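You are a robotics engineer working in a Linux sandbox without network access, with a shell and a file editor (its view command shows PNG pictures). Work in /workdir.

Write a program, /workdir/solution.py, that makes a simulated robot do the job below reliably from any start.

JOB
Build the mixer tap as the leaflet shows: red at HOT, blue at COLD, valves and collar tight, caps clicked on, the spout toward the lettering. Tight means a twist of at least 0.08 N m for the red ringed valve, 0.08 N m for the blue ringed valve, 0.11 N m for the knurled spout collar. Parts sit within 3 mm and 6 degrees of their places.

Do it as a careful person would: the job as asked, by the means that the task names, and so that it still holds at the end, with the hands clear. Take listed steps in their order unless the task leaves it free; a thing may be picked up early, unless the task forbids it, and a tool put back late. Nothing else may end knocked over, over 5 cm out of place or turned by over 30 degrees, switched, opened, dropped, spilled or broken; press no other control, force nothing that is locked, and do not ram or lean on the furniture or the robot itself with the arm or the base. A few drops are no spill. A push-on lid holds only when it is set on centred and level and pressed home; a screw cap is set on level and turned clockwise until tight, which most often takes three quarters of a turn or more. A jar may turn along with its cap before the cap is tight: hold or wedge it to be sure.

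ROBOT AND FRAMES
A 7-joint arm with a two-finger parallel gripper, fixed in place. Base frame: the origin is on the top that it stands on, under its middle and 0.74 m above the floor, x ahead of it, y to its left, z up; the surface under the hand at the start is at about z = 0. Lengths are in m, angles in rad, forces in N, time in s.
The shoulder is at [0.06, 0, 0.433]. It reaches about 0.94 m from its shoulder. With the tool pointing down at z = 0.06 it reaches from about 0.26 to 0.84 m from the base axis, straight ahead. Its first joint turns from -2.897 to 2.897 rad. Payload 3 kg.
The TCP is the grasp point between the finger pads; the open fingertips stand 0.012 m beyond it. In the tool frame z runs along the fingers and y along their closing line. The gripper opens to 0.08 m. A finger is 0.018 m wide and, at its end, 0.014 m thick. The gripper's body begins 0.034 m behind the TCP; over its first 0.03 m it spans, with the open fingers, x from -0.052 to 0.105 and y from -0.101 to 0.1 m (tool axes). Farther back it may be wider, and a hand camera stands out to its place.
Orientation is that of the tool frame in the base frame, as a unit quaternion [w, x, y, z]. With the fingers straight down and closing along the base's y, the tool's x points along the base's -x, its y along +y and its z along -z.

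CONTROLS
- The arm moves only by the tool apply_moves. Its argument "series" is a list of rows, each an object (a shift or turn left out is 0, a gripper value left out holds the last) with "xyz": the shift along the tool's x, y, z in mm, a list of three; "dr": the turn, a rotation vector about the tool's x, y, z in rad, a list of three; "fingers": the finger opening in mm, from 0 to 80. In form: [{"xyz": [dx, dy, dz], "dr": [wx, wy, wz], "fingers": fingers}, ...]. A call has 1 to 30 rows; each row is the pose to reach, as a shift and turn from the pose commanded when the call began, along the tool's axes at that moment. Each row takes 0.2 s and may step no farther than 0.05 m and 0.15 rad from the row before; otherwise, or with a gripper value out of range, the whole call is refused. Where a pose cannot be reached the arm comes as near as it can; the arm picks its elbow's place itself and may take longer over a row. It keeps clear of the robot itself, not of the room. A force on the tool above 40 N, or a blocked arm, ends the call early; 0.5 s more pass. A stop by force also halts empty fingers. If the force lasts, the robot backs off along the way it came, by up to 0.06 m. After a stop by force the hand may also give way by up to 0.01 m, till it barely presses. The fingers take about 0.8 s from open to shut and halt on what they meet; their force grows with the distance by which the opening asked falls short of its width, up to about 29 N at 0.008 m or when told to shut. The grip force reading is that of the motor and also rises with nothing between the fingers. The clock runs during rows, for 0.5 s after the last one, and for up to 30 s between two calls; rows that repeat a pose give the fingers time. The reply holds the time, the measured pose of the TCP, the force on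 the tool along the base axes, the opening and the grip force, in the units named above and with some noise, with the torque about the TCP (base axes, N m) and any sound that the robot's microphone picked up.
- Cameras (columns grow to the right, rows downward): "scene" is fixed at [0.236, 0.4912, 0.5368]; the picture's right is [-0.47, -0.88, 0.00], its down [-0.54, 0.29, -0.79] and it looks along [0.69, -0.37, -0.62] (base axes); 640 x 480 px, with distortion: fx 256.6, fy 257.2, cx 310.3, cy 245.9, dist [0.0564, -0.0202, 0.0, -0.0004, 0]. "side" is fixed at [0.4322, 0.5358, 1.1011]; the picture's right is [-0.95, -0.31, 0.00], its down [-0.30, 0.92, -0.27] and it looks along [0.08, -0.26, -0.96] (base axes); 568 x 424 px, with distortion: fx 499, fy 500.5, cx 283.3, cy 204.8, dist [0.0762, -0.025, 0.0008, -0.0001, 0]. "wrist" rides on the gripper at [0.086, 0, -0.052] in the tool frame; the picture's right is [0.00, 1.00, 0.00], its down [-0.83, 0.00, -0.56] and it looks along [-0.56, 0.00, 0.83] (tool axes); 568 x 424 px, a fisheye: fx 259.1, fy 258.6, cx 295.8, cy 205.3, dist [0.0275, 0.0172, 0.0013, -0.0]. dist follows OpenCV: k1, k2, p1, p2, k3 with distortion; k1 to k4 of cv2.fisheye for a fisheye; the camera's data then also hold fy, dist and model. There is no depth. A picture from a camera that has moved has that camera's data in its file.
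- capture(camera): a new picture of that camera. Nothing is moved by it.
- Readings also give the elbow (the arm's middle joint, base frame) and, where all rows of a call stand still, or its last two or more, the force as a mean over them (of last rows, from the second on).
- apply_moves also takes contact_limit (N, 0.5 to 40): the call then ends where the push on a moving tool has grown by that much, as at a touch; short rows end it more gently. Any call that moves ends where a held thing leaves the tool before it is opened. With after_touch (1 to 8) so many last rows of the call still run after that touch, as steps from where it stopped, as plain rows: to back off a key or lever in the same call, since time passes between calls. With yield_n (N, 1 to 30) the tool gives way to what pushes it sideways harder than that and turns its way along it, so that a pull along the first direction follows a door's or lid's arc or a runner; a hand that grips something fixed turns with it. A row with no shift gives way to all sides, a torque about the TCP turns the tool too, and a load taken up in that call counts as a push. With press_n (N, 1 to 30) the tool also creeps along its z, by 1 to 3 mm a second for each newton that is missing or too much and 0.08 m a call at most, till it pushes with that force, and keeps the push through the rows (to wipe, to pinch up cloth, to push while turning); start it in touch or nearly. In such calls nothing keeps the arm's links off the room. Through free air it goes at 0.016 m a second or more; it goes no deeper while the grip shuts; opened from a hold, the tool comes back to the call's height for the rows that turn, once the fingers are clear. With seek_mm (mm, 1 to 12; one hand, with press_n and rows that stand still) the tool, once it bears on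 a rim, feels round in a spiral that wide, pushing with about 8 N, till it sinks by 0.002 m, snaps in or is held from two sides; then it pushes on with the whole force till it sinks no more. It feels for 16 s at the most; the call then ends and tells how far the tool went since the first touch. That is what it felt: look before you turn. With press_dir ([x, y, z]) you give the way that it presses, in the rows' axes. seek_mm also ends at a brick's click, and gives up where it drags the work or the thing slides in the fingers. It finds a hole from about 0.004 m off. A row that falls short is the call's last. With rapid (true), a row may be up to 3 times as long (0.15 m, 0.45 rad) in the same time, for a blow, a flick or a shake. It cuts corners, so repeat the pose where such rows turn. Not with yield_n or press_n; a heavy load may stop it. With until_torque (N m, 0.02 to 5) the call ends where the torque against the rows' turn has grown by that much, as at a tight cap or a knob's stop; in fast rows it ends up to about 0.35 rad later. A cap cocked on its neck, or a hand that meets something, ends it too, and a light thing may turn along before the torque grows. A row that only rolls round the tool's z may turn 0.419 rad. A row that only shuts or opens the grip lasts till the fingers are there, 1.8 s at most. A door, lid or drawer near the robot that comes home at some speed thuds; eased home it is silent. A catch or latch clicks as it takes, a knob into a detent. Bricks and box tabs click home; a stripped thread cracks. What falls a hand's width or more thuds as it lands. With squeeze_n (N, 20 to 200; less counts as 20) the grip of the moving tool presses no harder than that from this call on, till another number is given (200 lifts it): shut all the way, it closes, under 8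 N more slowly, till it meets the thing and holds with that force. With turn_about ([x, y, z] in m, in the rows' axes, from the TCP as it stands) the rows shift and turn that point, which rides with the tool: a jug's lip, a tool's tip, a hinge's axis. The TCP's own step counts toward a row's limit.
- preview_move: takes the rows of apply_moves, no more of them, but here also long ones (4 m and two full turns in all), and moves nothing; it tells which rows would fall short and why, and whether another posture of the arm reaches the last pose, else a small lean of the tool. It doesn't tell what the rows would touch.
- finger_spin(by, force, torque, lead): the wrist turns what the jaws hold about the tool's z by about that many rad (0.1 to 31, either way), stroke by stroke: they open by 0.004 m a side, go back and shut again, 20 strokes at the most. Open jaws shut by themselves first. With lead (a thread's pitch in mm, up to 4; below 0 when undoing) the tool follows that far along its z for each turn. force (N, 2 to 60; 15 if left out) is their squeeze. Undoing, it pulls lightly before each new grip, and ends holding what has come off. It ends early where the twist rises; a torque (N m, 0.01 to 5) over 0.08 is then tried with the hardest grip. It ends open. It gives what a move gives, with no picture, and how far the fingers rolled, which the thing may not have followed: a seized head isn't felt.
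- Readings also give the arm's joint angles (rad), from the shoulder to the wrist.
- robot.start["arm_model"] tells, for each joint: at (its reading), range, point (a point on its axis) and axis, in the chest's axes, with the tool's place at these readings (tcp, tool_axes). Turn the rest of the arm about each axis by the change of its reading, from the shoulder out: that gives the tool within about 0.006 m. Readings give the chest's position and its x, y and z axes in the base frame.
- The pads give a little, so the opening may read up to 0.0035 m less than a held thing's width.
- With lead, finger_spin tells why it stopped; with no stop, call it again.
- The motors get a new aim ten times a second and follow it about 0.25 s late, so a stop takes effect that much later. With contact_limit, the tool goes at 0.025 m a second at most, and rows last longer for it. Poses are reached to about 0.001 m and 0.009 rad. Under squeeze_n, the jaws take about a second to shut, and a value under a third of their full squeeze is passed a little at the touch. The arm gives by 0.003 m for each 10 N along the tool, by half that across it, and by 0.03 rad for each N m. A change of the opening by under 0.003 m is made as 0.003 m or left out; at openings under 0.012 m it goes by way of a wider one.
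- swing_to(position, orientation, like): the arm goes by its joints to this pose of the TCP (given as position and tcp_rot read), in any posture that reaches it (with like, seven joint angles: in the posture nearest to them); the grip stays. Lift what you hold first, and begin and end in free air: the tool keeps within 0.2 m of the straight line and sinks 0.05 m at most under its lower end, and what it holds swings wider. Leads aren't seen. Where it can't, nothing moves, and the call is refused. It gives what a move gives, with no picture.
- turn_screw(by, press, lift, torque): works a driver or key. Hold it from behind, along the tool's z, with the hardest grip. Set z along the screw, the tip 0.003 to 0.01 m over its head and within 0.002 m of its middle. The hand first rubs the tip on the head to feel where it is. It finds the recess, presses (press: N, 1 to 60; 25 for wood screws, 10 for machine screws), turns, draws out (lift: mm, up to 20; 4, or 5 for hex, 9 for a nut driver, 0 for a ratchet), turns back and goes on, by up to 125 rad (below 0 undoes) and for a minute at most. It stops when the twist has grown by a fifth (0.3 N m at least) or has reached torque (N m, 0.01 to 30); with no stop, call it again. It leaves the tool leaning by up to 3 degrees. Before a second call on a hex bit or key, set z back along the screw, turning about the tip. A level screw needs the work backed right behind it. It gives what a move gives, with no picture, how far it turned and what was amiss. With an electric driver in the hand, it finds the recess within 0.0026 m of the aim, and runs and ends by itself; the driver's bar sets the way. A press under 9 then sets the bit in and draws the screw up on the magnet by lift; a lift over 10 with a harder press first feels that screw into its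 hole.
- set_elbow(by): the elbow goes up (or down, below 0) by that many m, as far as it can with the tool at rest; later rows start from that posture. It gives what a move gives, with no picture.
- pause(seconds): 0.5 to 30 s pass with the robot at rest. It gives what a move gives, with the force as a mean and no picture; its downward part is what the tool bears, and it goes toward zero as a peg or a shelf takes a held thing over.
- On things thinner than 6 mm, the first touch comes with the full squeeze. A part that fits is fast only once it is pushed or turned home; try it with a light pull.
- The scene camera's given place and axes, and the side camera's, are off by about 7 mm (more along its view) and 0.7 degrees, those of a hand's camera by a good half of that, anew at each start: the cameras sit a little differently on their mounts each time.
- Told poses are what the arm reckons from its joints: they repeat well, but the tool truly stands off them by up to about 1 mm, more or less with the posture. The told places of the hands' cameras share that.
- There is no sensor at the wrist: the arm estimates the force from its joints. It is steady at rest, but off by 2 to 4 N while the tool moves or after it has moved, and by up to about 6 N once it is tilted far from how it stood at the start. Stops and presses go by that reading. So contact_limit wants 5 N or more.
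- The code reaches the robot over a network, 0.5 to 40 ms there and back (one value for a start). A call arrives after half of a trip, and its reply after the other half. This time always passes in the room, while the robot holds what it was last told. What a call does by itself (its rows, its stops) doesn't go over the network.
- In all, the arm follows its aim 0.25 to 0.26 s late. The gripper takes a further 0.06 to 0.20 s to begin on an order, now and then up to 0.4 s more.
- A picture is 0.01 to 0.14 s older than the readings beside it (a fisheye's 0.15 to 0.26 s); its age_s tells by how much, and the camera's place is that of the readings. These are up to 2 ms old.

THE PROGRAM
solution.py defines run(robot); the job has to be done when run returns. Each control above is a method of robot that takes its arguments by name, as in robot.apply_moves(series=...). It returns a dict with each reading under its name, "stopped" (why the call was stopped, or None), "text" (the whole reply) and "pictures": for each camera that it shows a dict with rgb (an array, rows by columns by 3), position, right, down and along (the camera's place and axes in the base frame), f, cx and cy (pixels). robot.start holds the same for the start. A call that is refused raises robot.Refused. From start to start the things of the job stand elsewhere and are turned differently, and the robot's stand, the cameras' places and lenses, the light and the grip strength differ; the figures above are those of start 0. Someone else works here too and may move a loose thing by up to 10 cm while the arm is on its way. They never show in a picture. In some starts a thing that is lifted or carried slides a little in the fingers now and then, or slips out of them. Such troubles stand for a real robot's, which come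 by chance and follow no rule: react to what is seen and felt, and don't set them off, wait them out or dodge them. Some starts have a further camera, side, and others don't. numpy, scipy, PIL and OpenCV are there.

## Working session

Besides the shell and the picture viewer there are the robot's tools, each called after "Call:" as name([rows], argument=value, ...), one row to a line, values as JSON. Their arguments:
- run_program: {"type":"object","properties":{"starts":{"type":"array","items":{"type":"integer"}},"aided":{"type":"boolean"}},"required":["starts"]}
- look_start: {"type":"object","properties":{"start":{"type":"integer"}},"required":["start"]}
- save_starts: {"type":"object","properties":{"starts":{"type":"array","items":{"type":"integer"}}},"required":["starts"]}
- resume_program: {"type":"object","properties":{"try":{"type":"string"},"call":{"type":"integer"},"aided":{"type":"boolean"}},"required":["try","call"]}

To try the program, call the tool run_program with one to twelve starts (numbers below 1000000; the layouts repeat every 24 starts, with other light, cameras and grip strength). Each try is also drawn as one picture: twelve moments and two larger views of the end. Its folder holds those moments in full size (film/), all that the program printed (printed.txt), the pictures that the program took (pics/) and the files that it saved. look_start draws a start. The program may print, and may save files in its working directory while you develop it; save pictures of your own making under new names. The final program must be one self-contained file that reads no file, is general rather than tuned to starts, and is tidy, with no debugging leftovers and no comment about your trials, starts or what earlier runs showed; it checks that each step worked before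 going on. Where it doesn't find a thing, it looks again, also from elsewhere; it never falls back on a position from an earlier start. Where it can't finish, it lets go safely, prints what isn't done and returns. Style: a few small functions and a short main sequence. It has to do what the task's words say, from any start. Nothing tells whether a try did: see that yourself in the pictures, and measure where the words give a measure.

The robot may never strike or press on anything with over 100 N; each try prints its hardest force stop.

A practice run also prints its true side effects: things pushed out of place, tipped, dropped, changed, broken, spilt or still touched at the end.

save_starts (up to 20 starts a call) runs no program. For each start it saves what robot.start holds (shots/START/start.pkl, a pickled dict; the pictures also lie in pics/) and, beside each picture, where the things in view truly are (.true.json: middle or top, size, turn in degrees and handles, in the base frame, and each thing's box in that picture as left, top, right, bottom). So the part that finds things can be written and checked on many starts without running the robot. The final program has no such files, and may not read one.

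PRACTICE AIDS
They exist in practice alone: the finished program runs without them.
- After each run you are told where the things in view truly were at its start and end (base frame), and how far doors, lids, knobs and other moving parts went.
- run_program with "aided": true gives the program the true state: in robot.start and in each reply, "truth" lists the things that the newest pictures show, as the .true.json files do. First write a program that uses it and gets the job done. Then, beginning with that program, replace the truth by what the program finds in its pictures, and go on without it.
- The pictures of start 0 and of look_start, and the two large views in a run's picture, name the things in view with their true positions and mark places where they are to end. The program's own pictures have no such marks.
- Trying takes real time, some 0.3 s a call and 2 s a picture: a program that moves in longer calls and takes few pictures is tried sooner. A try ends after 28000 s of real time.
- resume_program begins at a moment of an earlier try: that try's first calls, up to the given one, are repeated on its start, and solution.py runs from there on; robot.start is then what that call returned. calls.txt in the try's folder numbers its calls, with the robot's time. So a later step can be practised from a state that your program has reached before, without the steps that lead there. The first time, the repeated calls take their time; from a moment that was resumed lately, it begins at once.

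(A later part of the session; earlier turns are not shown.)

```bash
cd /workdir; cat src/a_geo.py src/b_model.py
```

```text
"""Builds the mixer tap. Lengths are in mm and angles in rad; poses are 4x4 matrices."""
import contextlib
import functools
import itertools
from dataclasses import dataclass, field, replace

import cv2
import numpy as np
from numpy.linalg import inv, norm
from scipy.spatial.transform import Rotation


class Trouble(Exception):
    """A step did not go as it should; it may be tried again."""


class Slipped(Trouble):
    """The held thing is gone from the fingers."""


# ---------------------------------------------------------------- poses and solids

UP = np.array([0.0, 0.0, 1.0])


def pose(shift=(0, 0, 0), turn=(0, 0, 0)):
    """Poses from shifts and rotation vectors, one or many."""
    shift, turn = np.broadcast_arrays(np.array(shift, float), np.array(turn, float))
    frame = np.tile(np.eye(4), shift.shape[:-1] + (1, 1))
    frame[..., :3, :3] = Rotation.from_rotvec(np.array(turn).reshape(-1, 3)).as_matrix().reshape(shift.shape + (3,))
    frame[..., :3, 3] = shift
    return frame


def spin(angle):
    return pose(turn=np.multiply.outer(angle, UP))


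def lift(height):
    return pose(np.multiply.outer(height, UP))


def spins(count):
    return spin(np.arange(count) * 2 * np.pi / count)


def turn_of(frame):
    return Rotation.from_matrix(frame[..., :3, :3]).as_rotvec()


def apply(frame, points):
    return points @ np.swapaxes(frame[..., :3, :3], -1, -2) + frame[..., None, :3, 3]


def pointing(origin, z, x=(0.02, 0.01, 1)):
    """The pose at origin with its z along z and its x as near to x as can be."""
    z = np.array(z) / norm(z)
    y = np.cross(z, x) / norm(np.cross(z, x))
    return np.vstack([np.column_stack([np.cross(y, z), y, z, origin]), [0, 0, 0, 1]])


def grid(*axes):
    return np.array(list(itertools.product(*axes)), float)


def box(x0, x1, y0, y1, z0, z1):
    """A solid is a list of pieces: (pose of the middle, half sizes, round about z)."""
    low, high = np.array([x0, y0, z0], float), np.array([x1, y1, z1], float)
    return [(pose((low + high) / 2), abs(high - low) / 2, False)]


def rod(start, end, radius):
    start, end = np.array(start, float), np.array(end, float)
    return [(pointing((start + end) / 2, end - start), np.array([radius, radius, norm(end - start) / 2]), True)]


def drum(radius, z0, z1, x=0, y=0):
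    return rod((x, y, z0), (x, y, z1), radius)


def moved(frame, solid):
    return [(frame @ middle, half, is_round) for middle, half, is_round in solid]


def distance(solid, points, far=40.0):
    """Signed distance of points from a solid, cut off at far."""
    flat = points.reshape(-1, 3).T.astype(np.float32)
    least = np.full(flat.shape[1], far, np.float32)
    for middle, half, is_round in solid:
        reach = abs(middle[:3, :3]) @ half + far
        near = np.flatnonzero(flat[2] < middle[2, 3] + reach[2])
        for axis in (0, 1):
            near = near[abs(flat[axis, near] - np.float32(middle[axis, 3])) < reach[axis]]
        local = middle[:3, :3].T @ (flat[:, near] - middle[:3, 3:])
        out = abs(local) - half[:, None]
        if is_round:
            out = np.array([np.hypot(local[0], local[1]) - half[0], out[2]])
        least[near] = np.minimum(least[near], norm(np.maximum(out, 0), axis=0) + np.minimum(out.max(0), 0))
    return least.reshape(points.shape[:-1])


def hidden(solid, points, eye):
    """Which points a solid hides from an eye."""
    covered = np.zeros(len(points), bool)
    low, high = np.minimum(points.min(0), eye), np.maximum(points.max(0), eye)
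    for middle, half, is_round in solid:
        if (abs(np.clip(middle[:3, 3], low, high) - middle[:3, 3]) > abs(middle[:3, :3]) @ half).any():
            continue
        start = (points - middle[:3, 3]) @ middle[:3, :3]
        step = (eye - points) @ middle[:3, :3] + 1e-9
        size = half - 0.3
        enter, leave = np.sort([(-size - start) / step, (size - start) / step], axis=0)
        if is_round:
            run = (step[:, :2] ** 2).sum(1)
            mid = -(start * step)[:, :2].sum(1) / run
            chord = np.sqrt(np.maximum(mid ** 2 - ((start[:, :2] ** 2).sum(1) - size[0] ** 2) / run, 0))
            enter[:, 0], leave[:, 0] = mid - chord, mid + chord
        covered |= np.maximum(enter.max(1), 0) < np.minimum(leave.min(1), 1)
    return covered


def skin(solid, spacing):
    """Points spread over a solid's surface."""
    points = []
    for middle, half, is_round in solid:
        cube = grid(*[np.linspace(-1, 1, int(np.ceil(2 * size / spacing)) + 1) for size in half])
        cube = cube[abs(cube).max(1) > 0.999]
        if is_round:
            cube[:, :2] *= (abs(cube[:, :2]).max(1) / (norm(cube[:, :2], axis=1) + 1e-9))[:, None]
        points.append(apply(middle, cube * half))
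    return np.vstack(points)


def circle(radius, height, x=0, y=0):
    """Lines are drawn as marks: a point and a second one just beside it along the line."""
    angle = np.linspace(0, 2 * np.pi, int(10 + 2 * radius), endpoint=False)[:, None] + [0, 0.01]
    return np.stack([x + radius * np.cos(angle), y + radius * np.sin(angle), height + 0 * angle], axis=-1)


def stroke(start, end, spacing=2.5):
    count = int(norm(np.subtract(end, start)) / spacing) + 1
    share = (np.arange(count)[:, None] + [0.5, 0.55]) / count
    return np.array(start) + share[..., None] * np.subtract(end, start)


def rectangle(x0, x1, y0, y1, height):
    corners = [(x0, y0, height), (x1, y0, height), (x1, y1, height), (x0, y1, height)]
    return np.vstack([stroke(corners[k - 1], corners[k], 6) for k in range(4)])


def flanks(r0, z0, r1, z1, eye):
    """The two lines in which an eye sees the sides of a cone about z end."""
    grazing = (r0 + (r1 - r0) * (eye[2] - z0) / (z1 - z0)) / (np.hypot(*eye[:2]) + 1e-9)
    if abs(grazing) >= 1:
        return np.empty((0, 2, 3))
    angles = np.arctan2(eye[1], eye[0]) + np.array([-1, 1]) * np.arccos(grazing)
    return np.vstack([stroke((r0 * c, r0 * s, z0), (r1 * c, r1 * s, z1)) for c, s in zip(np.cos(angles), np.sin(angles))])


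# ---------------------------------------------------------------- what the things are like

# The hand, in the tool frame. A finger is given from the face of its pad.
FINGER = box(-9, 9, 0, 14, -8, 12) + box(-10, 10, 2, 21, -18, -8) + box(-10.5, 10.5, 4, 26, -34, -18)
PALM = (box(-21, 21, -101, 101, -46, -34) + box(-32, 32, -102, 102, -105, -46) + box(-52, -30, -16, 16, -84, -44)
        + box(-36, 36, -94, -45, -150, -105) + box(-8, 8, 45, 100, -122, -105))
CAMERA_CASE = box(69, 106, -17, 17, -86, -47) + box(30, 70, -12, 12, -105, -70)
CAMERA = pointing((86, 0, -52), (-0.5618, 0, 0.8272), (0, 1, 0))

# The robot's own plate, column and pole, in the base frame.
STAND = box(-201, 151, -131, 221, 72, 101) + drum(90, 100, 520, x=60) + drum(40, 100, 900, x=-170, y=180)

# The tap's frame: origin on the table under the middle port, x from HOT to COLD, y away from the lettering.
PLATE_TOP, RACK_TOP, PORT_TOP, NECK_TOP = 28.0, 36.0, 74.0, 78.6
HOT, COLD = -90.0, 90.0
DOTS = np.array([(-114, -48, PLATE_TOP), (66, -48, PLATE_TOP)])
RACK_HOLES = np.array([(-40, 135, 16), (30, 135, 16)])
SPOUT_HOLE = (160, 135, 4)
FIXTURE = (box(-160, 160, -70, 70, 0, PLATE_TOP) + box(-115, 115, -23, 23, PLATE_TOP, 50)
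           + drum(20, 50, PORT_TOP, HOT) + drum(20, 50, PORT_TOP, COLD) + drum(16, 50, NECK_TOP)
           + box(-70, 190, 110, 160, 0, RACK_TOP) + box(-182, 182, -11, 11, 0, 4) + box(-92, 212, 124, 146, 0, 4))
FIXTURE_LINES = np.vstack([rectangle(-160, 160, -70, 70, PLATE_TOP), rectangle(-70, 190, 110, 160, RACK_TOP),
                           circle(12.8, NECK_TOP), circle(16, NECK_TOP)]
                          + [circle(11, z, x, y) for x, y, z in DOTS]
                          + [circle(9.5, RACK_TOP, x, y) for x, y, _ in RACK_HOLES]
                          + [circle(radius, PORT_TOP, x) for radius in (10.6, 20) for x in (HOT, COLD)])
WALL = box(-900, 900, 440, 600, 0, 1200)

# The leaflet's frame: origin under the middle of its front edge, y backward.
LEAFLET_LEAN = pose(turn=(-0.468, 0, 0))
LEAFLET = moved(LEAFLET_LEAN, box(-212, 212, 0, 30, 0, 300)) + box(-212, 212, 100, 195, 0, 190)

GREEN, PLAIN, RED, BLUE, BRASS = range(5)


@dataclass(eq=False)
class Grasp:
    tool: np.ndarray              # the tool's pose in the part's frame
    width: float
    cost: float = 0.0


def leaning(degrees):
    """The hand pointing down a part's axis, but leaning by so much toward its camera."""
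    return pose(turn=(0, np.radians(degrees), 0)) @ pose(turn=(np.pi, 0, 0))


def from_above(tips, width, cost=0.0, frame=np.eye(4)):
    """Grasps across an upright part, with the fingertips at a height over its foot."""
    return [Grasp(frame @ lift(tips + 12 * np.cos(np.radians(lean)) + 9 * abs(np.sin(np.radians(lean)))) @ leaning(lean),
                  width, cost + (lean / 25) ** 2) for lean in (0, -10, 10, -18, 18, -25, 25, -32, 32, -40, -48)]


def turning_holds(width, *heights):
    """Slanting grasps with which a round part can be given a quarter turn from one rest to another."""
    return [Grasp(lift(height) @ leaning(lean) @ pose((side, 0, -back)), width, abs(side) / 5 + back / 8)
            for height in heights for lean in (36, 40, 45, -58, -62, 126, 130, 135, -148, -152)
            for side in (0, -4, 4) for back in (3, 6, 8.5)]


@dataclass(eq=False)
class Kind:
    """A kind of part, in its own frame: origin in the middle of its foot, z up its axis."""
    name: str
    profile: list                 # out over the foot, up and in over the top: (radius, height, paint up to here)
    grasps: list                  # those with which it can be fitted
    holds: list = field(default_factory=list)     # further ones that only serve to move it
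    tubes: list = field(default_factory=list)
    symmetry: int = 24
    chrome: bool = False
    tilts: tuple = (0, 90, 180)   # in degrees, at which it may rest on a level top, the handiest first

    def __post_init__(self):
        self.bands = [(*a[:2], *b) for a, b in zip(self.profile, self.profile[1:])]
        self.solid = sum((drum(min(r0, r1), z0, z1) for r0, z0, r1, z1, _ in self.bands if z1 > z0 + 1), self.tubes)
        self.points = skin(self.solid, 7)
        self.height = self.points[:, 2].max()
        slopes = np.array([np.arctan2(z1 - z0, r1 - r0) for r0, z0, r1, z1, _ in self.bands])
        creases = np.concatenate([[True], abs(np.diff(slopes)) > 0.5, [True]])
        self.rings = np.vstack([circle(r, z) for (r, z, _), crease in zip(self.profile, creases) if crease and r > 0])
        patches = [(circle((r0 + r1) / 2, (z0 + z1) / 2)[::2, 0], slope, paint)
                   for (r0, z0, r1, z1, paint), slope in zip(self.bands, slopes) if paint is not None]
        self.dabs = np.vstack([points for points, _, _ in patches])
        self.normals = np.vstack([points * [1, 1, 0] / np.hypot(*points[0, :2]) * np.sin(slope) - UP * np.cos(slope)
                                  for points, slope, _ in patches])
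        self.paints = np.concatenate([[paint] * len(points) for points, _, paint in patches])

    def resting(self, tilt):
        """The part's pose when it touches a level top at a tilt, with its middle over the origin and its x upward."""
        place = pose(turn=(0, -np.radians(tilt), 0)) @ lift(-self.height / 2)
        return lift(-apply(place, self.points)[:, 2].min()) @ place

    def lines(self, eye):
        """The marks of the edges that the part may show to an eye."""
        marks = [self.rings] + [flanks(r0, z0, r1, z1, eye) for r0, z0, r1, z1, _ in self.bands if z1 > z0 + 0.4]
        for middle, (radius, _, half), _ in self.tubes:
            marks.append(apply(middle, flanks(radius, -half, radius, half, apply(inv(middle), eye[None])[0])))
        return np.vstack(marks)


def valve_kind(name, paint):
    profile = [(7.2, 0, None), (8.7, 2, None), (8.7, 6, paint), (9, 6, None), (9, 20, BRASS), (11.3, 20, None),
               (11.3, 33.5, BRASS), (8.3, 33.5, BRASS), (8.3, 38.2, paint), (4, 38.2, paint), (4, 54, BRASS),
               (3.7, 68.8, BRASS), (0, 68.8, None)]
    slanting = [Grasp(pose((5.8 * np.sign(lean), 0, 31)) @ leaning(lean), 24, (lean / 60) ** 2)
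                for lean in (42, 48, 55, 65, 78, 90, -55, -65, -78, -90)]
    ends = [Grasp(pose((up, side, 34.5)) @ leaning(90) @ spin(turn + skew), 69, 1 + abs(side) / 4 + up / 10 + 10 * abs(skew))
            for up in (4.2, 6) for side in (0, -3.5, 3.5, -7, 7) for turn in (np.pi / 2, -np.pi / 2) for skew in (0, -0.15, 0.15)]
    sides = [Grasp(pose((3.5 + abs(lean) / 15, 0, height)) @ leaning(90 + lean) @ spin(turn + skew), width,
                   cost + (lean / 30) ** 2 + 8 * abs(skew))
             for height, width, cost in ((27, 24, 0), (10, 18, 1.5), (3, 18, 3), (50, 8, 2.5), (60, 8, 3))
             for lean in (0, -20, 20, -38, 38) for turn in (0, np.pi) for skew in (0, -0.2, 0.2)]
    shoulders = [Grasp(pose((16.8, side, 19.1)) @ leaning(90) @ spin(turn), 38.2, 3.5 + abs(side) / 4)
                 for side in (0, -3.5, 3.5) for turn in (np.pi / 2, -np.pi / 2)]
    return Kind(name, profile, from_above(24, 24) + slanting, ends + sides + shoulders, tilts=(90, 0))


def cap_kind(name, paint):
    return Kind(name, [(5.5, 0, None), (10.5, 0, paint), (10.5, 11.5, paint), (6, 13.5, paint), (0, 14, paint)],
                from_above(2.3, 21) + from_above(4.5, 21, 0.5), turning_holds(21, 6, 8))


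def spout_kind():
    path = [(0, 0, 36)] + [(56 + 56 * np.cos(a), 0, 139 + 55 * np.sin(a)) for a in np.linspace(np.pi, 0, 13)] + [(112, 0, 106)]
    grasps = from_above(179, 21, frame=pose((38, 0, 0), np.pi * UP))
    return Kind("spout", [(10, 0, None), (10, 32, None), (13.5, 32, None), (13.5, 36, None), (10, 36, PLAIN)],
                grasps, grasps + from_above(179, 21, frame=pose((38, 0, 0))),
                tubes=sum((rod(a, b, 10) for a, b in zip(path, path[1:])), []), symmetry=1)


def handle_kind():
    arm = rod((12.5, 0, 9), (21, 0, 9), 3.3) + rod((21.5, 0, 9), (27.2, 0, 9), 5.2)
    diagonal = spin(np.pi / 4)
    return Kind("handle", [(12.5, 0, None), (12.5, 18, None), (5.7, 18, PLAIN)],
                from_above(2.5, 29, 0, diagonal) + from_above(5, 29, 0.5, diagonal) + from_above(4, 57, 2),
                tubes=sum((moved(quarter, arm) for quarter in spins(4)), []), symmetry=4, chrome=True, tilts=(0,))


RED_VALVE, BLUE_VALVE = VALVES = valve_kind("red valve", RED), valve_kind("blue valve", BLUE)
RED_CAP, BLUE_CAP = CAPS = cap_kind("red cap", RED), cap_kind("blue cap", BLUE)
HANDLE, SPOUT = handle_kind(), spout_kind()
SHROUD = Kind("shroud", [(14, 0, None), (20, 0, PLAIN), (20, 20, PLAIN), (18.3, 22.4, None), (15.5, 23.8, None), (4.5, 24, PLAIN)],
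              from_above(4.5, 40), turning_holds(40, 9, 13), chrome=True)
BUSH = Kind("bush", [(10.3, 0, None), (12.2, 0, PLAIN), (12.2, 40, PLAIN), (10.3, 40, PLAIN)],
            from_above(31.5, 25), turning_holds(25, 22, 30), tilts=(0, 90))
COLLAR = Kind("collar", [(17.5, 0, None), (21, 0, PLAIN), (21, 23, PLAIN), (17, 27, PLAIN), (11.5, 27, PLAIN)],
              from_above(10, 42), turning_holds(42, 10, 15), chrome=True)
PAINTED = {RED: (RED_VALVE, RED_CAP), BLUE: (BLUE_VALVE, BLUE_CAP), PLAIN: (SHROUD, HANDLE, COLLAR, BUSH)}
PAIRS = SHROUD, HANDLE
SPOUT_SAG = lift(20) @ pose(turn=(0, 0.07, 0)) @ lift(-20)        # it leans by its weight, within the play of its seat


@dataclass(eq=False)
class Thing:
    kind: Kind
    pose: np.ndarray
    fitted: bool = False
    score: float = 0.0            # how well it matched the pictures

    @property
    def lies(self):
        return abs(self.pose[2, 2]) < 0.97

    @property
    def upright(self):
        return self.pose[2, 2] > 0.97

    @property
    def rank(self):
        """Which of its kind's rests it is in."""
        return np.argmin(abs(np.cos(np.radians(self.kind.tilts)) - self.pose[2, 2]))

    @property
    def solid(self):
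        return moved(self.pose, self.kind.solid)

    @property
    def points(self):
        return apply(self.pose, self.kind.points)

    @property
    def middle(self):
        return self.points.mean(0)


def shifted(kind, old, new):
    """How far a part has moved, its turn about its axis aside."""
    return norm(apply(old - new, np.outer([0, kind.height], UP)), axis=1).max()


class World:
    """What is known of the room."""

    def __init__(self):
        self.tap = self.leaflet = None
        self.things = []
        self.upset = set()        # the kinds of part that may have tumbled

    def furniture(self):
        solid = list(STAND)
        if self.tap is not None:
            solid += moved(self.tap, FIXTURE + WALL)
        if self.leaflet is not None:
            solid += moved(self.leaflet, LEAFLET)
        return solid

    def solid(self, *without):
        return sum((thing.solid for thing in self.things if thing not in without), self.furniture())

    def loose(self, kind):
        return [t for t in self.things if t.kind is kind and not t.fitted]
```

```bash
cd /workdir; cat src/c_arm.py src/d_plan.py
```

```text
# ---------------------------------------------------------------- the arm

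FINGER_POINTS, PALM_POINTS = skin(FINGER, 7), skin(PALM + CAMERA_CASE, 15)
# The wrist and the forearm as balls: on the tool's axis (z, radius), and from the wrist joint on
# (share of the way to the elbow, offset along that joint's axis, radius).
WRIST_BALLS = np.array([(-135, 50), (-185, 58), (-240, 60)])
FOREARM_BALLS = np.array([(0, 0, 66), (0, 85, 58), (0.25, 75, 52), (0.5, 30, 62), (0.75, 0, 65)])


def finger_points(opening):
    """Points on both fingers, for one opening or many."""
    one = FINGER_POINTS + np.multiply.outer(opening, [0, 0.5, 0])[..., None, :]
    return np.concatenate([one, one * [1, -1, 1]], axis=-2)


def gap(solid, points):
    """Least distance of each set of points from a solid and from the table."""
    return np.minimum(distance(solid, points, 22), points[..., 2]).min(-1)


def tightness(gaps, wanted):
    """The cost of keeping less of a gap than is wanted."""
    return np.where(gaps > 0.4, 4 * np.maximum(1 - gaps / wanted, 0) ** 2, np.inf)


class Arm:
    """The robot's moves, with a model of its joints to tell what it can reach."""

    def __init__(self, robot):
        self.robot = robot
        model = robot.start["arm_model"]
        chest = pose(1000 * np.array(robot.start["chest position"]))
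        chest[:3, :3] = np.transpose(robot.start["chest axes"])
        self.zero = np.array(model["at"])
        self.points = apply(chest, 1000 * np.array(model["point"]))
        self.axes = np.array(model["axis"]) @ chest[:3, :3].T
        self.rest = chest @ pointing(1000 * np.array(model["tcp"]), model["tool_axes"][2], model["tool_axes"][0])
        self.low, self.high = np.array(model["range"]).T
        self.low[3], self.high[5] = 0.6, 2.3
        self.held = self.grasp = self.held_width = None
        self.heard = ""
        self.note(robot.start)

    def note(self, reply):
        """Take in a reply's readings, and notice when a held thing is gone."""
        w, x, y, z = reply["tcp_rot"]
        self.tool = pose(1000 * np.array(reply["position"]), Rotation.from_quat([x, y, z, w]).as_rotvec())
        self.joints = np.array(reply["joint angles"])
        self.width = 1000 * reply["width"]
        self.heard += reply.get("heard") or ""
        if self.held and (self.width < self.held_width - 6 or "left the tool" in (reply["stopped"] or "")):
            lost, self.held = self.held, None
            raise Slipped(f"the {lost.kind.name} slipped out of the fingers")
        return reply

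    @property
    def load(self):
        """The pose of the held thing."""
        return self.tool @ inv(self.grasp)

    def chain(self, joints):
        """The tool's poses, and a point and the direction of each axis, for many postures."""
        frame, points, axes = np.tile(np.eye(4), (len(joints), 1, 1)), [], []
        for point, axis, angle in zip(self.points, self.axes, (joints - self.zero).T):
            points.append(frame[:, :3, :3] @ point + frame[:, :3, 3])
            axes.append(frame[:, :3, :3] @ axis)
            step = pose(turn=np.outer(angle, axis))
            step[:, :3, 3] = point - step[:, :3, :3] @ point
            frame = frame @ step
        return frame @ self.rest, np.stack(points, 1), np.stack(axes, 1)

    def postures(self, goals, seed=None):
        """Elbow-up postures for many tool poses, and how strained each is (infinite if out of reach)."""
        joints = np.tile([0, 0.4, 0, 1.8, 0, 0.9, 0] if seed is None else seed, (len(goals), 1))
        if seed is None:
            wrist = goals[:, :3, 3] - 200 * goals[:, :3, 2] - self.points[0]
            joints[:, 0] = np.arctan2(wrist[:, 1], wrist[:, 0])
            tools = self.chain(joints)[0]
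            roll = inv(tools) @ goals
            joints[:, 6] = np.arctan2(roll[:, 1, 0] - roll[:, 0, 1], roll[:, 0, 0] + roll[:, 1, 1])
        for round_ in range(24):
            tools, points, axes = self.chain(joints)
            error = np.hstack([(goals - tools)[:, :3, 3] / 300, turn_of(goals @ inv(tools))])
            jacobian = np.concatenate([np.cross(axes, tools[:, None, :3, 3] - points) / 300, axes], axis=2)
            relax = np.array([0, 0, 1, 0, 0.6, 0, 0]) * (0.05 * 0.6 ** max(round_ - 8, 0) if seed is None else 0)
            stiffness = jacobian @ jacobian.transpose(0, 2, 1) + np.diag(relax + 0.004)
            step = np.linalg.solve(stiffness, jacobian @ error[..., None] - (relax * joints)[..., None])[..., 0]
            joints += step / np.maximum(abs(step).max(1, keepdims=True) / 0.4, 1)
            joints[:, :6] = np.clip(joints[:, :6], self.low[:6], self.high[:6])
        middle = (self.low[6] + self.high[6]) / 2
        joints[:, 6] = (joints[:, 6] - middle + np.pi) % (2 * np.pi) - np.pi + middle
        margin = np.minimum(joints - self.low, self.high - joints)
        strain = (np.maximum(1 - margin / 0.35, 0) ** 2).sum(1) * 3 + 0.3 * (joints[:, [2, 4]] ** 2).sum(1)
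        return joints, np.where((norm(error, axis=1) < 0.004) & (margin.min(1) > 0.06), strain, np.inf)

    def body_gap(self, solid, tools, joints):
        """How far the palm, wrist and forearm keep from a solid, at tool poses near those of some postures."""
        posed, points, axes = self.chain(joints)
        forearm = points[:, 4:5] + FOREARM_BALLS[:, :2] @ np.stack([points[:, 3] - points[:, 4], axes[:, 5]], axis=1)
        balls = np.concatenate([apply(tools, np.outer(WRIST_BALLS[:, 0], UP)), forearm + (tools - posed)[:, None, :3, 3]], axis=1)
        links = (np.minimum(distance(solid, balls, 100), balls[..., 2]) - [*WRIST_BALLS[:, 1], *FOREARM_BALLS[:, 2]]).min(1)
        return np.minimum(links, gap(solid, apply(tools, PALM_POINTS)))

    def costs(self, solid, tools, opening):
        """How awkward it is to stand at each of some tool poses (infinite where it can't be done)."""
        costs = tightness(distance(solid, apply(tools, finger_points(opening)), 6).min(1), 6)
        free = np.isfinite(costs)
        if free.any():
            joints, strain = self.postures(tools[free])
            costs[free] += strain + tightness(self.body_gap(solid, tools[free], joints), 12) + 0.05 * abs(joints - self.joints).max(1)
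        return costs

    def follow(self, goals, fingers=None, **options):
        """Move through tool poses that lie close together; the reply of the last call."""
        for first in range(0, len(goals), 30):
            steps = inv(self.tool) @ goals[first:first + 30]
            rows = [{"xyz": step[:3, 3].tolist(), "dr": turn_of(step).tolist()} for step in steps]
            if fingers is not None:
                rows[0]["fingers"] = float(np.clip(fingers, 0, 80))
            reply = self.note(self.robot.apply_moves(series=rows, **options))
            if any(word in (reply["stopped"] or "") for word in ("passed its limit", "blocked")):
                raise Trouble("the hand met something")
            if reply["stopped"] or norm((self.tool - goals[first:first + 30][-1])[:3, 3]) > 8:
                break
        return reply

    def line(self, goal, stride=30, **options):
        """Move straight to a tool pose."""
        step = inv(self.tool) @ goal
        count = int(max(norm(step[:3, 3]) / stride, norm(turn_of(step)) / 0.12)) + 1
        share = np.arange(1, count + 1)[:, None] / count
        return self.follow(self.tool @ pose(share * step[:3, 3], share * turn_of(step)), **options)

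    def settle(self, goal, point=(0, 0, 0), within=0.4):
        """Correct the tool's pose till a point that rides with it is where it should be."""
        for _ in range(8):
            if norm(apply(self.tool - goal, np.array([point]))[0, :2]) < within and self.is_at(goal, 1, 0.015):
                break
            if self.line(goal, contact_limit=12)["stopped"]:
                break

    def lower(self, depth, stride=30):
        """Go down by a depth or till something bears the hand; a first touch may be a false one."""
        goal = lift(-depth) @ self.tool
        for _ in range(2):
            if not self.line(goal, stride, contact_limit=6)["stopped"] or self.tool[2, 3] < goal[2, 3] + 3:
                break

    def is_at(self, goal, shift=6, turn=0.06):
        step = inv(self.tool) @ goal
        return norm(step[:3, 3]) < shift and norm(turn_of(step)) < turn

    def wait(self, seconds=0.5):
        return self.note(self.robot.pause(seconds=seconds))

    def fingers(self, opening):
        return self.note(self.robot.apply_moves(series=[{"fingers": float(np.clip(opening, 0, 80))}] * 2))

    def clearance(self, solid, knots):
        """The postures along a way, how far it keeps off a solid, and by how much that is more than is wanted."""
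        points = finger_points(self.width)
        if self.held:
            points = np.vstack([points, apply(inv(self.grasp), self.held.kind.points)])
        knots = np.clip(knots, self.low - 0.2, self.high)
        path = np.vstack([np.linspace(a, b, int(abs(b - a).max() / 0.02) + 2) for a, b in zip(knots, knots[1:])])
        tools = self.chain(path)[0]
        gaps = np.minimum(self.body_gap(solid, tools, path), gap(solid, apply(tools, points)))
        wanted = [gaps[k] - 1.5 + 0.1 * norm((tools - tools[k])[:, :3, 3], axis=1) for k in (0, -1)]
        return path, gaps, (gaps - np.minimum(np.minimum(*wanted), 20)).min()

    def way_up(self, solid, tool, joints, height):
        """Postures that lead from a tool pose up to a height: straight, backward or by a step aside."""
        options = []
        for shift in [np.zeros(3), -70 * tool[:3, 2], *apply(spins(8), np.array([[60.0, 0, 0]]))[:, 0]]:
            out = pose(shift) @ tool
            knots = [joints, *self.postures(np.array([out, lift(max(height - out[2, 3], 0)) @ out]), joints)[0]]
            options.append((self.clearance(solid, knots)[2], knots))
            if options[-1][0] >= 0:
                break
        return max(options, key=lambda option: option[0])[1]

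    def route(self, solid, goal):
        """The postures along the lowest way to a goal that keeps clear of a solid."""
        end, options = self.postures(goal[None])[0][0], []
        for rise in (0, 35, 70, 110, 160, 220, 290):
            height = min(self.tool[2, 3], goal[2, 3]) + rise
            knots = self.way_up(solid, self.tool, self.joints, height) + self.way_up(solid, goal, end, height)[::-1]
            path, gaps, spare = self.clearance(solid, knots)
            if gaps.min() > min(gaps[0], gaps[-1], 5) - 2:
                options.append((spare, path))
                if spare >= 0:
                    break
        if not options:
            raise Trouble("there is no free way for the hand")
        return max(options, key=lambda option: option[0])[1]

    def pass_through(self, postures, goal, fingers=None):
        """Move the tool along the way that it takes in some postures, and on to a goal."""
        tools = self.chain(postures)[0]
        steps = inv(tools[:-1]) @ tools[1:]
        effort = np.cumsum(np.maximum(norm(steps[:, :3, 3], axis=1) / 24, norm(turn_of(steps), axis=1) / 0.1))
        self.follow(np.concatenate([tools[1:][np.diff(effort.astype(int), prepend=0) > 0], [goal]]), fingers)

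    def travel(self, solid, goal, fingers=None):
        """Move through free air to a tool pose."""
        for attempt in range(3):
            if attempt or abs(self.joints[2]) > 1.5:
                self.unwind(solid)
            self.pass_through(self.route(solid, goal), goal, fingers)
            if self.is_at(goal):
                return self.raise_elbow()
            print("DBG travel short", attempt, np.round(inv(self.tool) @ goal, 2)[:3, 3], np.round(self.joints, 2))
        raise Trouble("the arm did not get where it was sent")

    def raise_elbow(self):
        """Bring the elbow up to where the planned postures have it, if it has wandered off."""
        now, planned = self.chain(np.array([self.joints, self.postures(self.tool[None])[0][0]]))[1][:, 3]
        if planned[2] > now[2] + 15 and norm(planned - now) > 90:
            self.note(self.robot.set_elbow(by=(planned[2] - now[2]) / 1000))
            print("DBG elbow", round(norm(planned - now)), round(norm(planned - self.chain(self.joints[None])[1][0, 3])))

    def unwind(self, solid):
        """Rise well clear of everything and take a relaxed posture there."""
        print("DBG unwind", np.round(self.joints, 2))
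        way = self.clearance(solid, self.way_up(solid, self.tool, self.joints, 340))[0]
        self.pass_through(way, self.chain(way[-1:])[0][0])
        joints = np.array([np.arctan2(*(self.tool[:3, 3] - self.points[0])[1::-1]), 0, 0, 2.3, 0, np.pi - 2.3, -0.8])
        home = self.chain(joints[None])[0][0]
        x, y, z, w = Rotation.from_matrix(home[:3, :3]).as_quat()
        self.note(self.robot.swing_to(position=(home[:3, 3] / 1000).tolist(), orientation=[w, x, y, z], like=joints.tolist()))


# ---------------------------------------------------------------- choosing grasps

@dataclass
class Reach:
    """A way for the hand to get at a part or at its place."""
    cost: float = np.inf
    grasp: Grasp = None
    tool: np.ndarray = None
    hover: np.ndarray = None
    opening: float = 0.0


def best_reach(arm, solid, thing, grasps, rise=55.0, straight=False, turns=None, then=lambda grasp: 0.0):
    """The best way to get at a thing among all else that is solid, with one of some grasps.

    The hand comes from straight above or, unless straight is set, along its fingers.
    What a grasp will cost later on is told by then(grasp).
    """
    parts = thing.pose @ spins(turns or thing.kind.symmetry)
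    tools = np.array([parts @ grasp.tool for grasp in grasps]).reshape(-1, 4, 4)
    owners = np.repeat(grasps, len(parts))
    kept = np.flatnonzero(apply(tools, PALM_POINTS[::3])[..., 2].min(1) > 2)
    shut = apply(tools[kept], finger_points(np.array([grasp.width for grasp in owners[kept]])))
    kept = kept[(shut[..., 2].min(1) > 1.5) & (distance(solid, shut, 1).min(1) > -0.5)]
    best = Reach()
    if not len(kept):
        return best
    joints, costs = arm.postures(tools[kept])
    costs += 0.12 * abs(joints - arm.joints).max(1) + [grasp.cost for grasp in owners[kept]]
    floors = costs + tightness(arm.body_gap(solid + thing.solid, tools[kept], joints), 12)
    then = functools.lru_cache(None)(then)
    for index in np.argsort(floors):
        if floors[index] >= best.cost:
            break
        tool, grasp = tools[kept[index]], owners[kept[index]]
        for way in [UP] if straight or tool[2, 2] < -0.99 else [UP, -tool[:3, 2]]:
            path = pose(np.outer([0, 0.1, 0.25, 0.45, 0.7, 1], rise * way))
            openings = np.minimum(grasp.width + np.array([16, 9, 5]), 80)
            fingers = distance(solid, apply((path @ tool)[:, None], finger_points(openings)), 6).min((0, 2))
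            tight = tightness(fingers, 6) + [0, 0.7, 1.5]
            if floors[index] + tight.min() < best.cost:
                body = arm.body_gap(solid + thing.solid, path @ tool, np.tile(joints[index], (6, 1))).min()
                load = distance(solid, apply(path, thing.points), 1).min(1)
                cost = costs[index] + tight.min() + tightness(body, 12)
                if (straight or load.min() > min(load[0], 0) - 2.5) and cost < best.cost and cost + then(grasp) < best.cost:
                    best = Reach(cost + then(grasp), grasp, tool, path[-1] @ tool, openings[tight.argmin()])
    return best


def landing(kind, grasp):
    """How best to set a held part on the table: the cost, the rest that it falls into and its pose when let go."""
    back = -grasp.tool[:3, 2]
    facing = spin(-np.arctan2(back[1], back[0]))
    hand = apply(facing @ grasp.tool, np.vstack([finger_points(grasp.width), PALM_POINTS]))
    options = [(np.inf, None, None)]
    for (rank, tilt), error in itertools.product(enumerate(kind.tilts), (0, -4, 4, -8, 8, -12, 12)):
        place = kind.resting(tilt + error)
        drop = max(3 - apply(place, hand)[:, 2].min(), 0)
        if drop < 4:
            options.append((20 * rank + abs(error) / 4 + drop, kind.resting(tilt) @ facing, lift(drop) @ place @ facing))
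    return min(options, key=lambda option: option[0])


def fingertip_reaches(arm, solid, top):
    """The easiest tool poses that set the shut fingertips on a point, with their costs."""
    leans = np.radians(grid(*[(0, -15, 15, -30, 30)] * 2))
    lowest = np.column_stack([9 * np.sign(leans[:, 1]), 14 * np.sign(leans[:, 0]), np.full(len(leans), 12)])
    tips = pose(turn=np.column_stack([leans, 0 * leans[:, 0]])) @ leaning(0) @ pose(-lowest)
    tools = (pose(top) @ spins(24)[:, None] @ tips).reshape(-1, 4, 4)
    extra = np.tile(4 * (leans ** 2).sum(1) + 0.4 * (leans != 0).sum(1), 24)
    costs = extra + np.maximum(arm.costs(solid, tools, 0), arm.costs(solid, lift(40) @ tools, 0))
    order = np.argsort(costs)[:min(np.isfinite(costs).sum(), 50)]
    return tools[order], extra[order], costs[order]


def best_slide(arm, solid, thing, then):
    """The best way to slide a thing out of a corner under the fingertips: a reach, and the slide itself.

    What it will cost to grip the thing afterward is told by then(thing).
    """
    top = apply(thing.pose, (27 if thing.kind in VALVES else thing.kind.height / 2) * UP[None])[0]
    top[2] = thing.points[:, 2].max() - 0.8 * (thing.kind in VALVES)
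    moves = grid(np.arange(16) * np.pi / 8, (0, 12, 25, 45, 70, 100), (0, -0.2, 0.2, -0.4, 0.4) if thing.lies else (0,))
    heading, length, twist = moves[(moves[:, 1] > 0) | (moves[:, 0] == 0)].T
    shifts = np.column_stack([np.cos(heading), np.sin(heading), 0 * heading]) * length[:, None]
    shares = np.linspace(0, 1, 10)[:, None, None]
    paths = pose(top + shares * shifts, shares * np.outer(twist, UP)) @ pose(-top)
    gaps = distance(solid, apply(paths, thing.points), 3).min(-1)
    around = apply(paths[-1], np.vstack([thing.points[::9], top + np.outer([40, 70, 100], UP).repeat(8, axis=0)]))
    gains = np.sqrt(np.maximum(distance(solid, around, 110), 0)).mean(1)
    gains -= gains[0] + length / 400 + abs(twist) / 10
    free = np.flatnonzero((gaps.min(0) > min(gaps[0, 0], 1) - 1) & (length + abs(twist) > 0))
    tools, extra, at_start = fingertip_reaches(arm, solid, top)
    options = []
    for index in sorted(free, key=lambda index: -gains[index])[:80 * bool(len(tools))]:
        costs = np.max([at_start] + [extra + arm.costs(solid, step @ tools, 0) for step in paths[3::3, index]], axis=0)
        if np.isfinite(costs.min()):
            after = min(then(Thing(thing.kind, paths[-1, index] @ thing.pose)), 20 if gains[index] > 0.1 else np.inf)
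            tool = tools[costs.argmin()]
            options.append((Reach(costs.min() + after + 0.1 * len(options), None, tool, lift(40) @ tool), paths[-1, index]))
            if min(reach.cost for reach, _ in options) < 4 + len(options) / 2:
                break
    return min(options, key=lambda option: option[0].cost, default=(Reach(), None))


def view_from(arm, world, point, range_, avoid=(), subject=None, heading=None, slant=0.0):
    """Put the hand's camera where it sees a point from above, from a side other than those to avoid."""
    solid = world.solid()
    yaw, lean, aside, far = grid(np.arange(16) * np.pi / 8, (-0.5, -0.25, 0, 0.25), (0.1, 0.35, 0.6), (1, 1.4, 1.9)).T
    offsets = np.column_stack([np.sin(aside), 0 * aside, np.cos(aside)]) * (range_ * far)[:, None]
    hands = pose(offsets, np.outer(lean, (0, 1, 0))) @ pose(turn=(np.pi, 0, 0)) @ pose(-CAMERA[:3, 3])
    tools = pose(point) @ spin(yaw) @ hands
    eyes = (tools @ CAMERA)[:, :3, 3]
    joints, strain = arm.postures(tools)
    cost = strain + 0.3 * abs(joints - arm.joints).max(1) + 3 * lean ** 2 + (2 + 20 * slant) * (aside - slant) ** 2 + 4 * (far - 1)
    cost += np.where(aside + lean > 0.7, np.inf, 0)
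    if heading is not None:
        cost += 4 * (1 - np.cos(yaw - heading))
    for eye in avoid:
        cost += 8 * np.maximum(1 - norm(eyes - eye, axis=1) / (0.7 * range_), 0)
    best = np.inf, None
    marks = point[None] if subject is None else apply(subject.pose, subject.kind.points[::5])
    others = world.solid(subject)
    for index in np.argsort(cost):
        if cost[index] >= best[0]:
            break
        tool = tools[index:index + 1]
        if min(arm.body_gap(solid, tool, joints[index:index + 1])[0], gap(solid, apply(tool, finger_points(80)))[0]) > 15:
            total = cost[index] + 12 * hidden(others, marks + 2 * UP, eyes[index]).mean()
            best = min(best, (total, tool[0]), key=lambda option: option[0])
    if best[1] is None:
        raise Trouble("no place to look from")
    arm.travel(solid, best[1], fingers=80)
```

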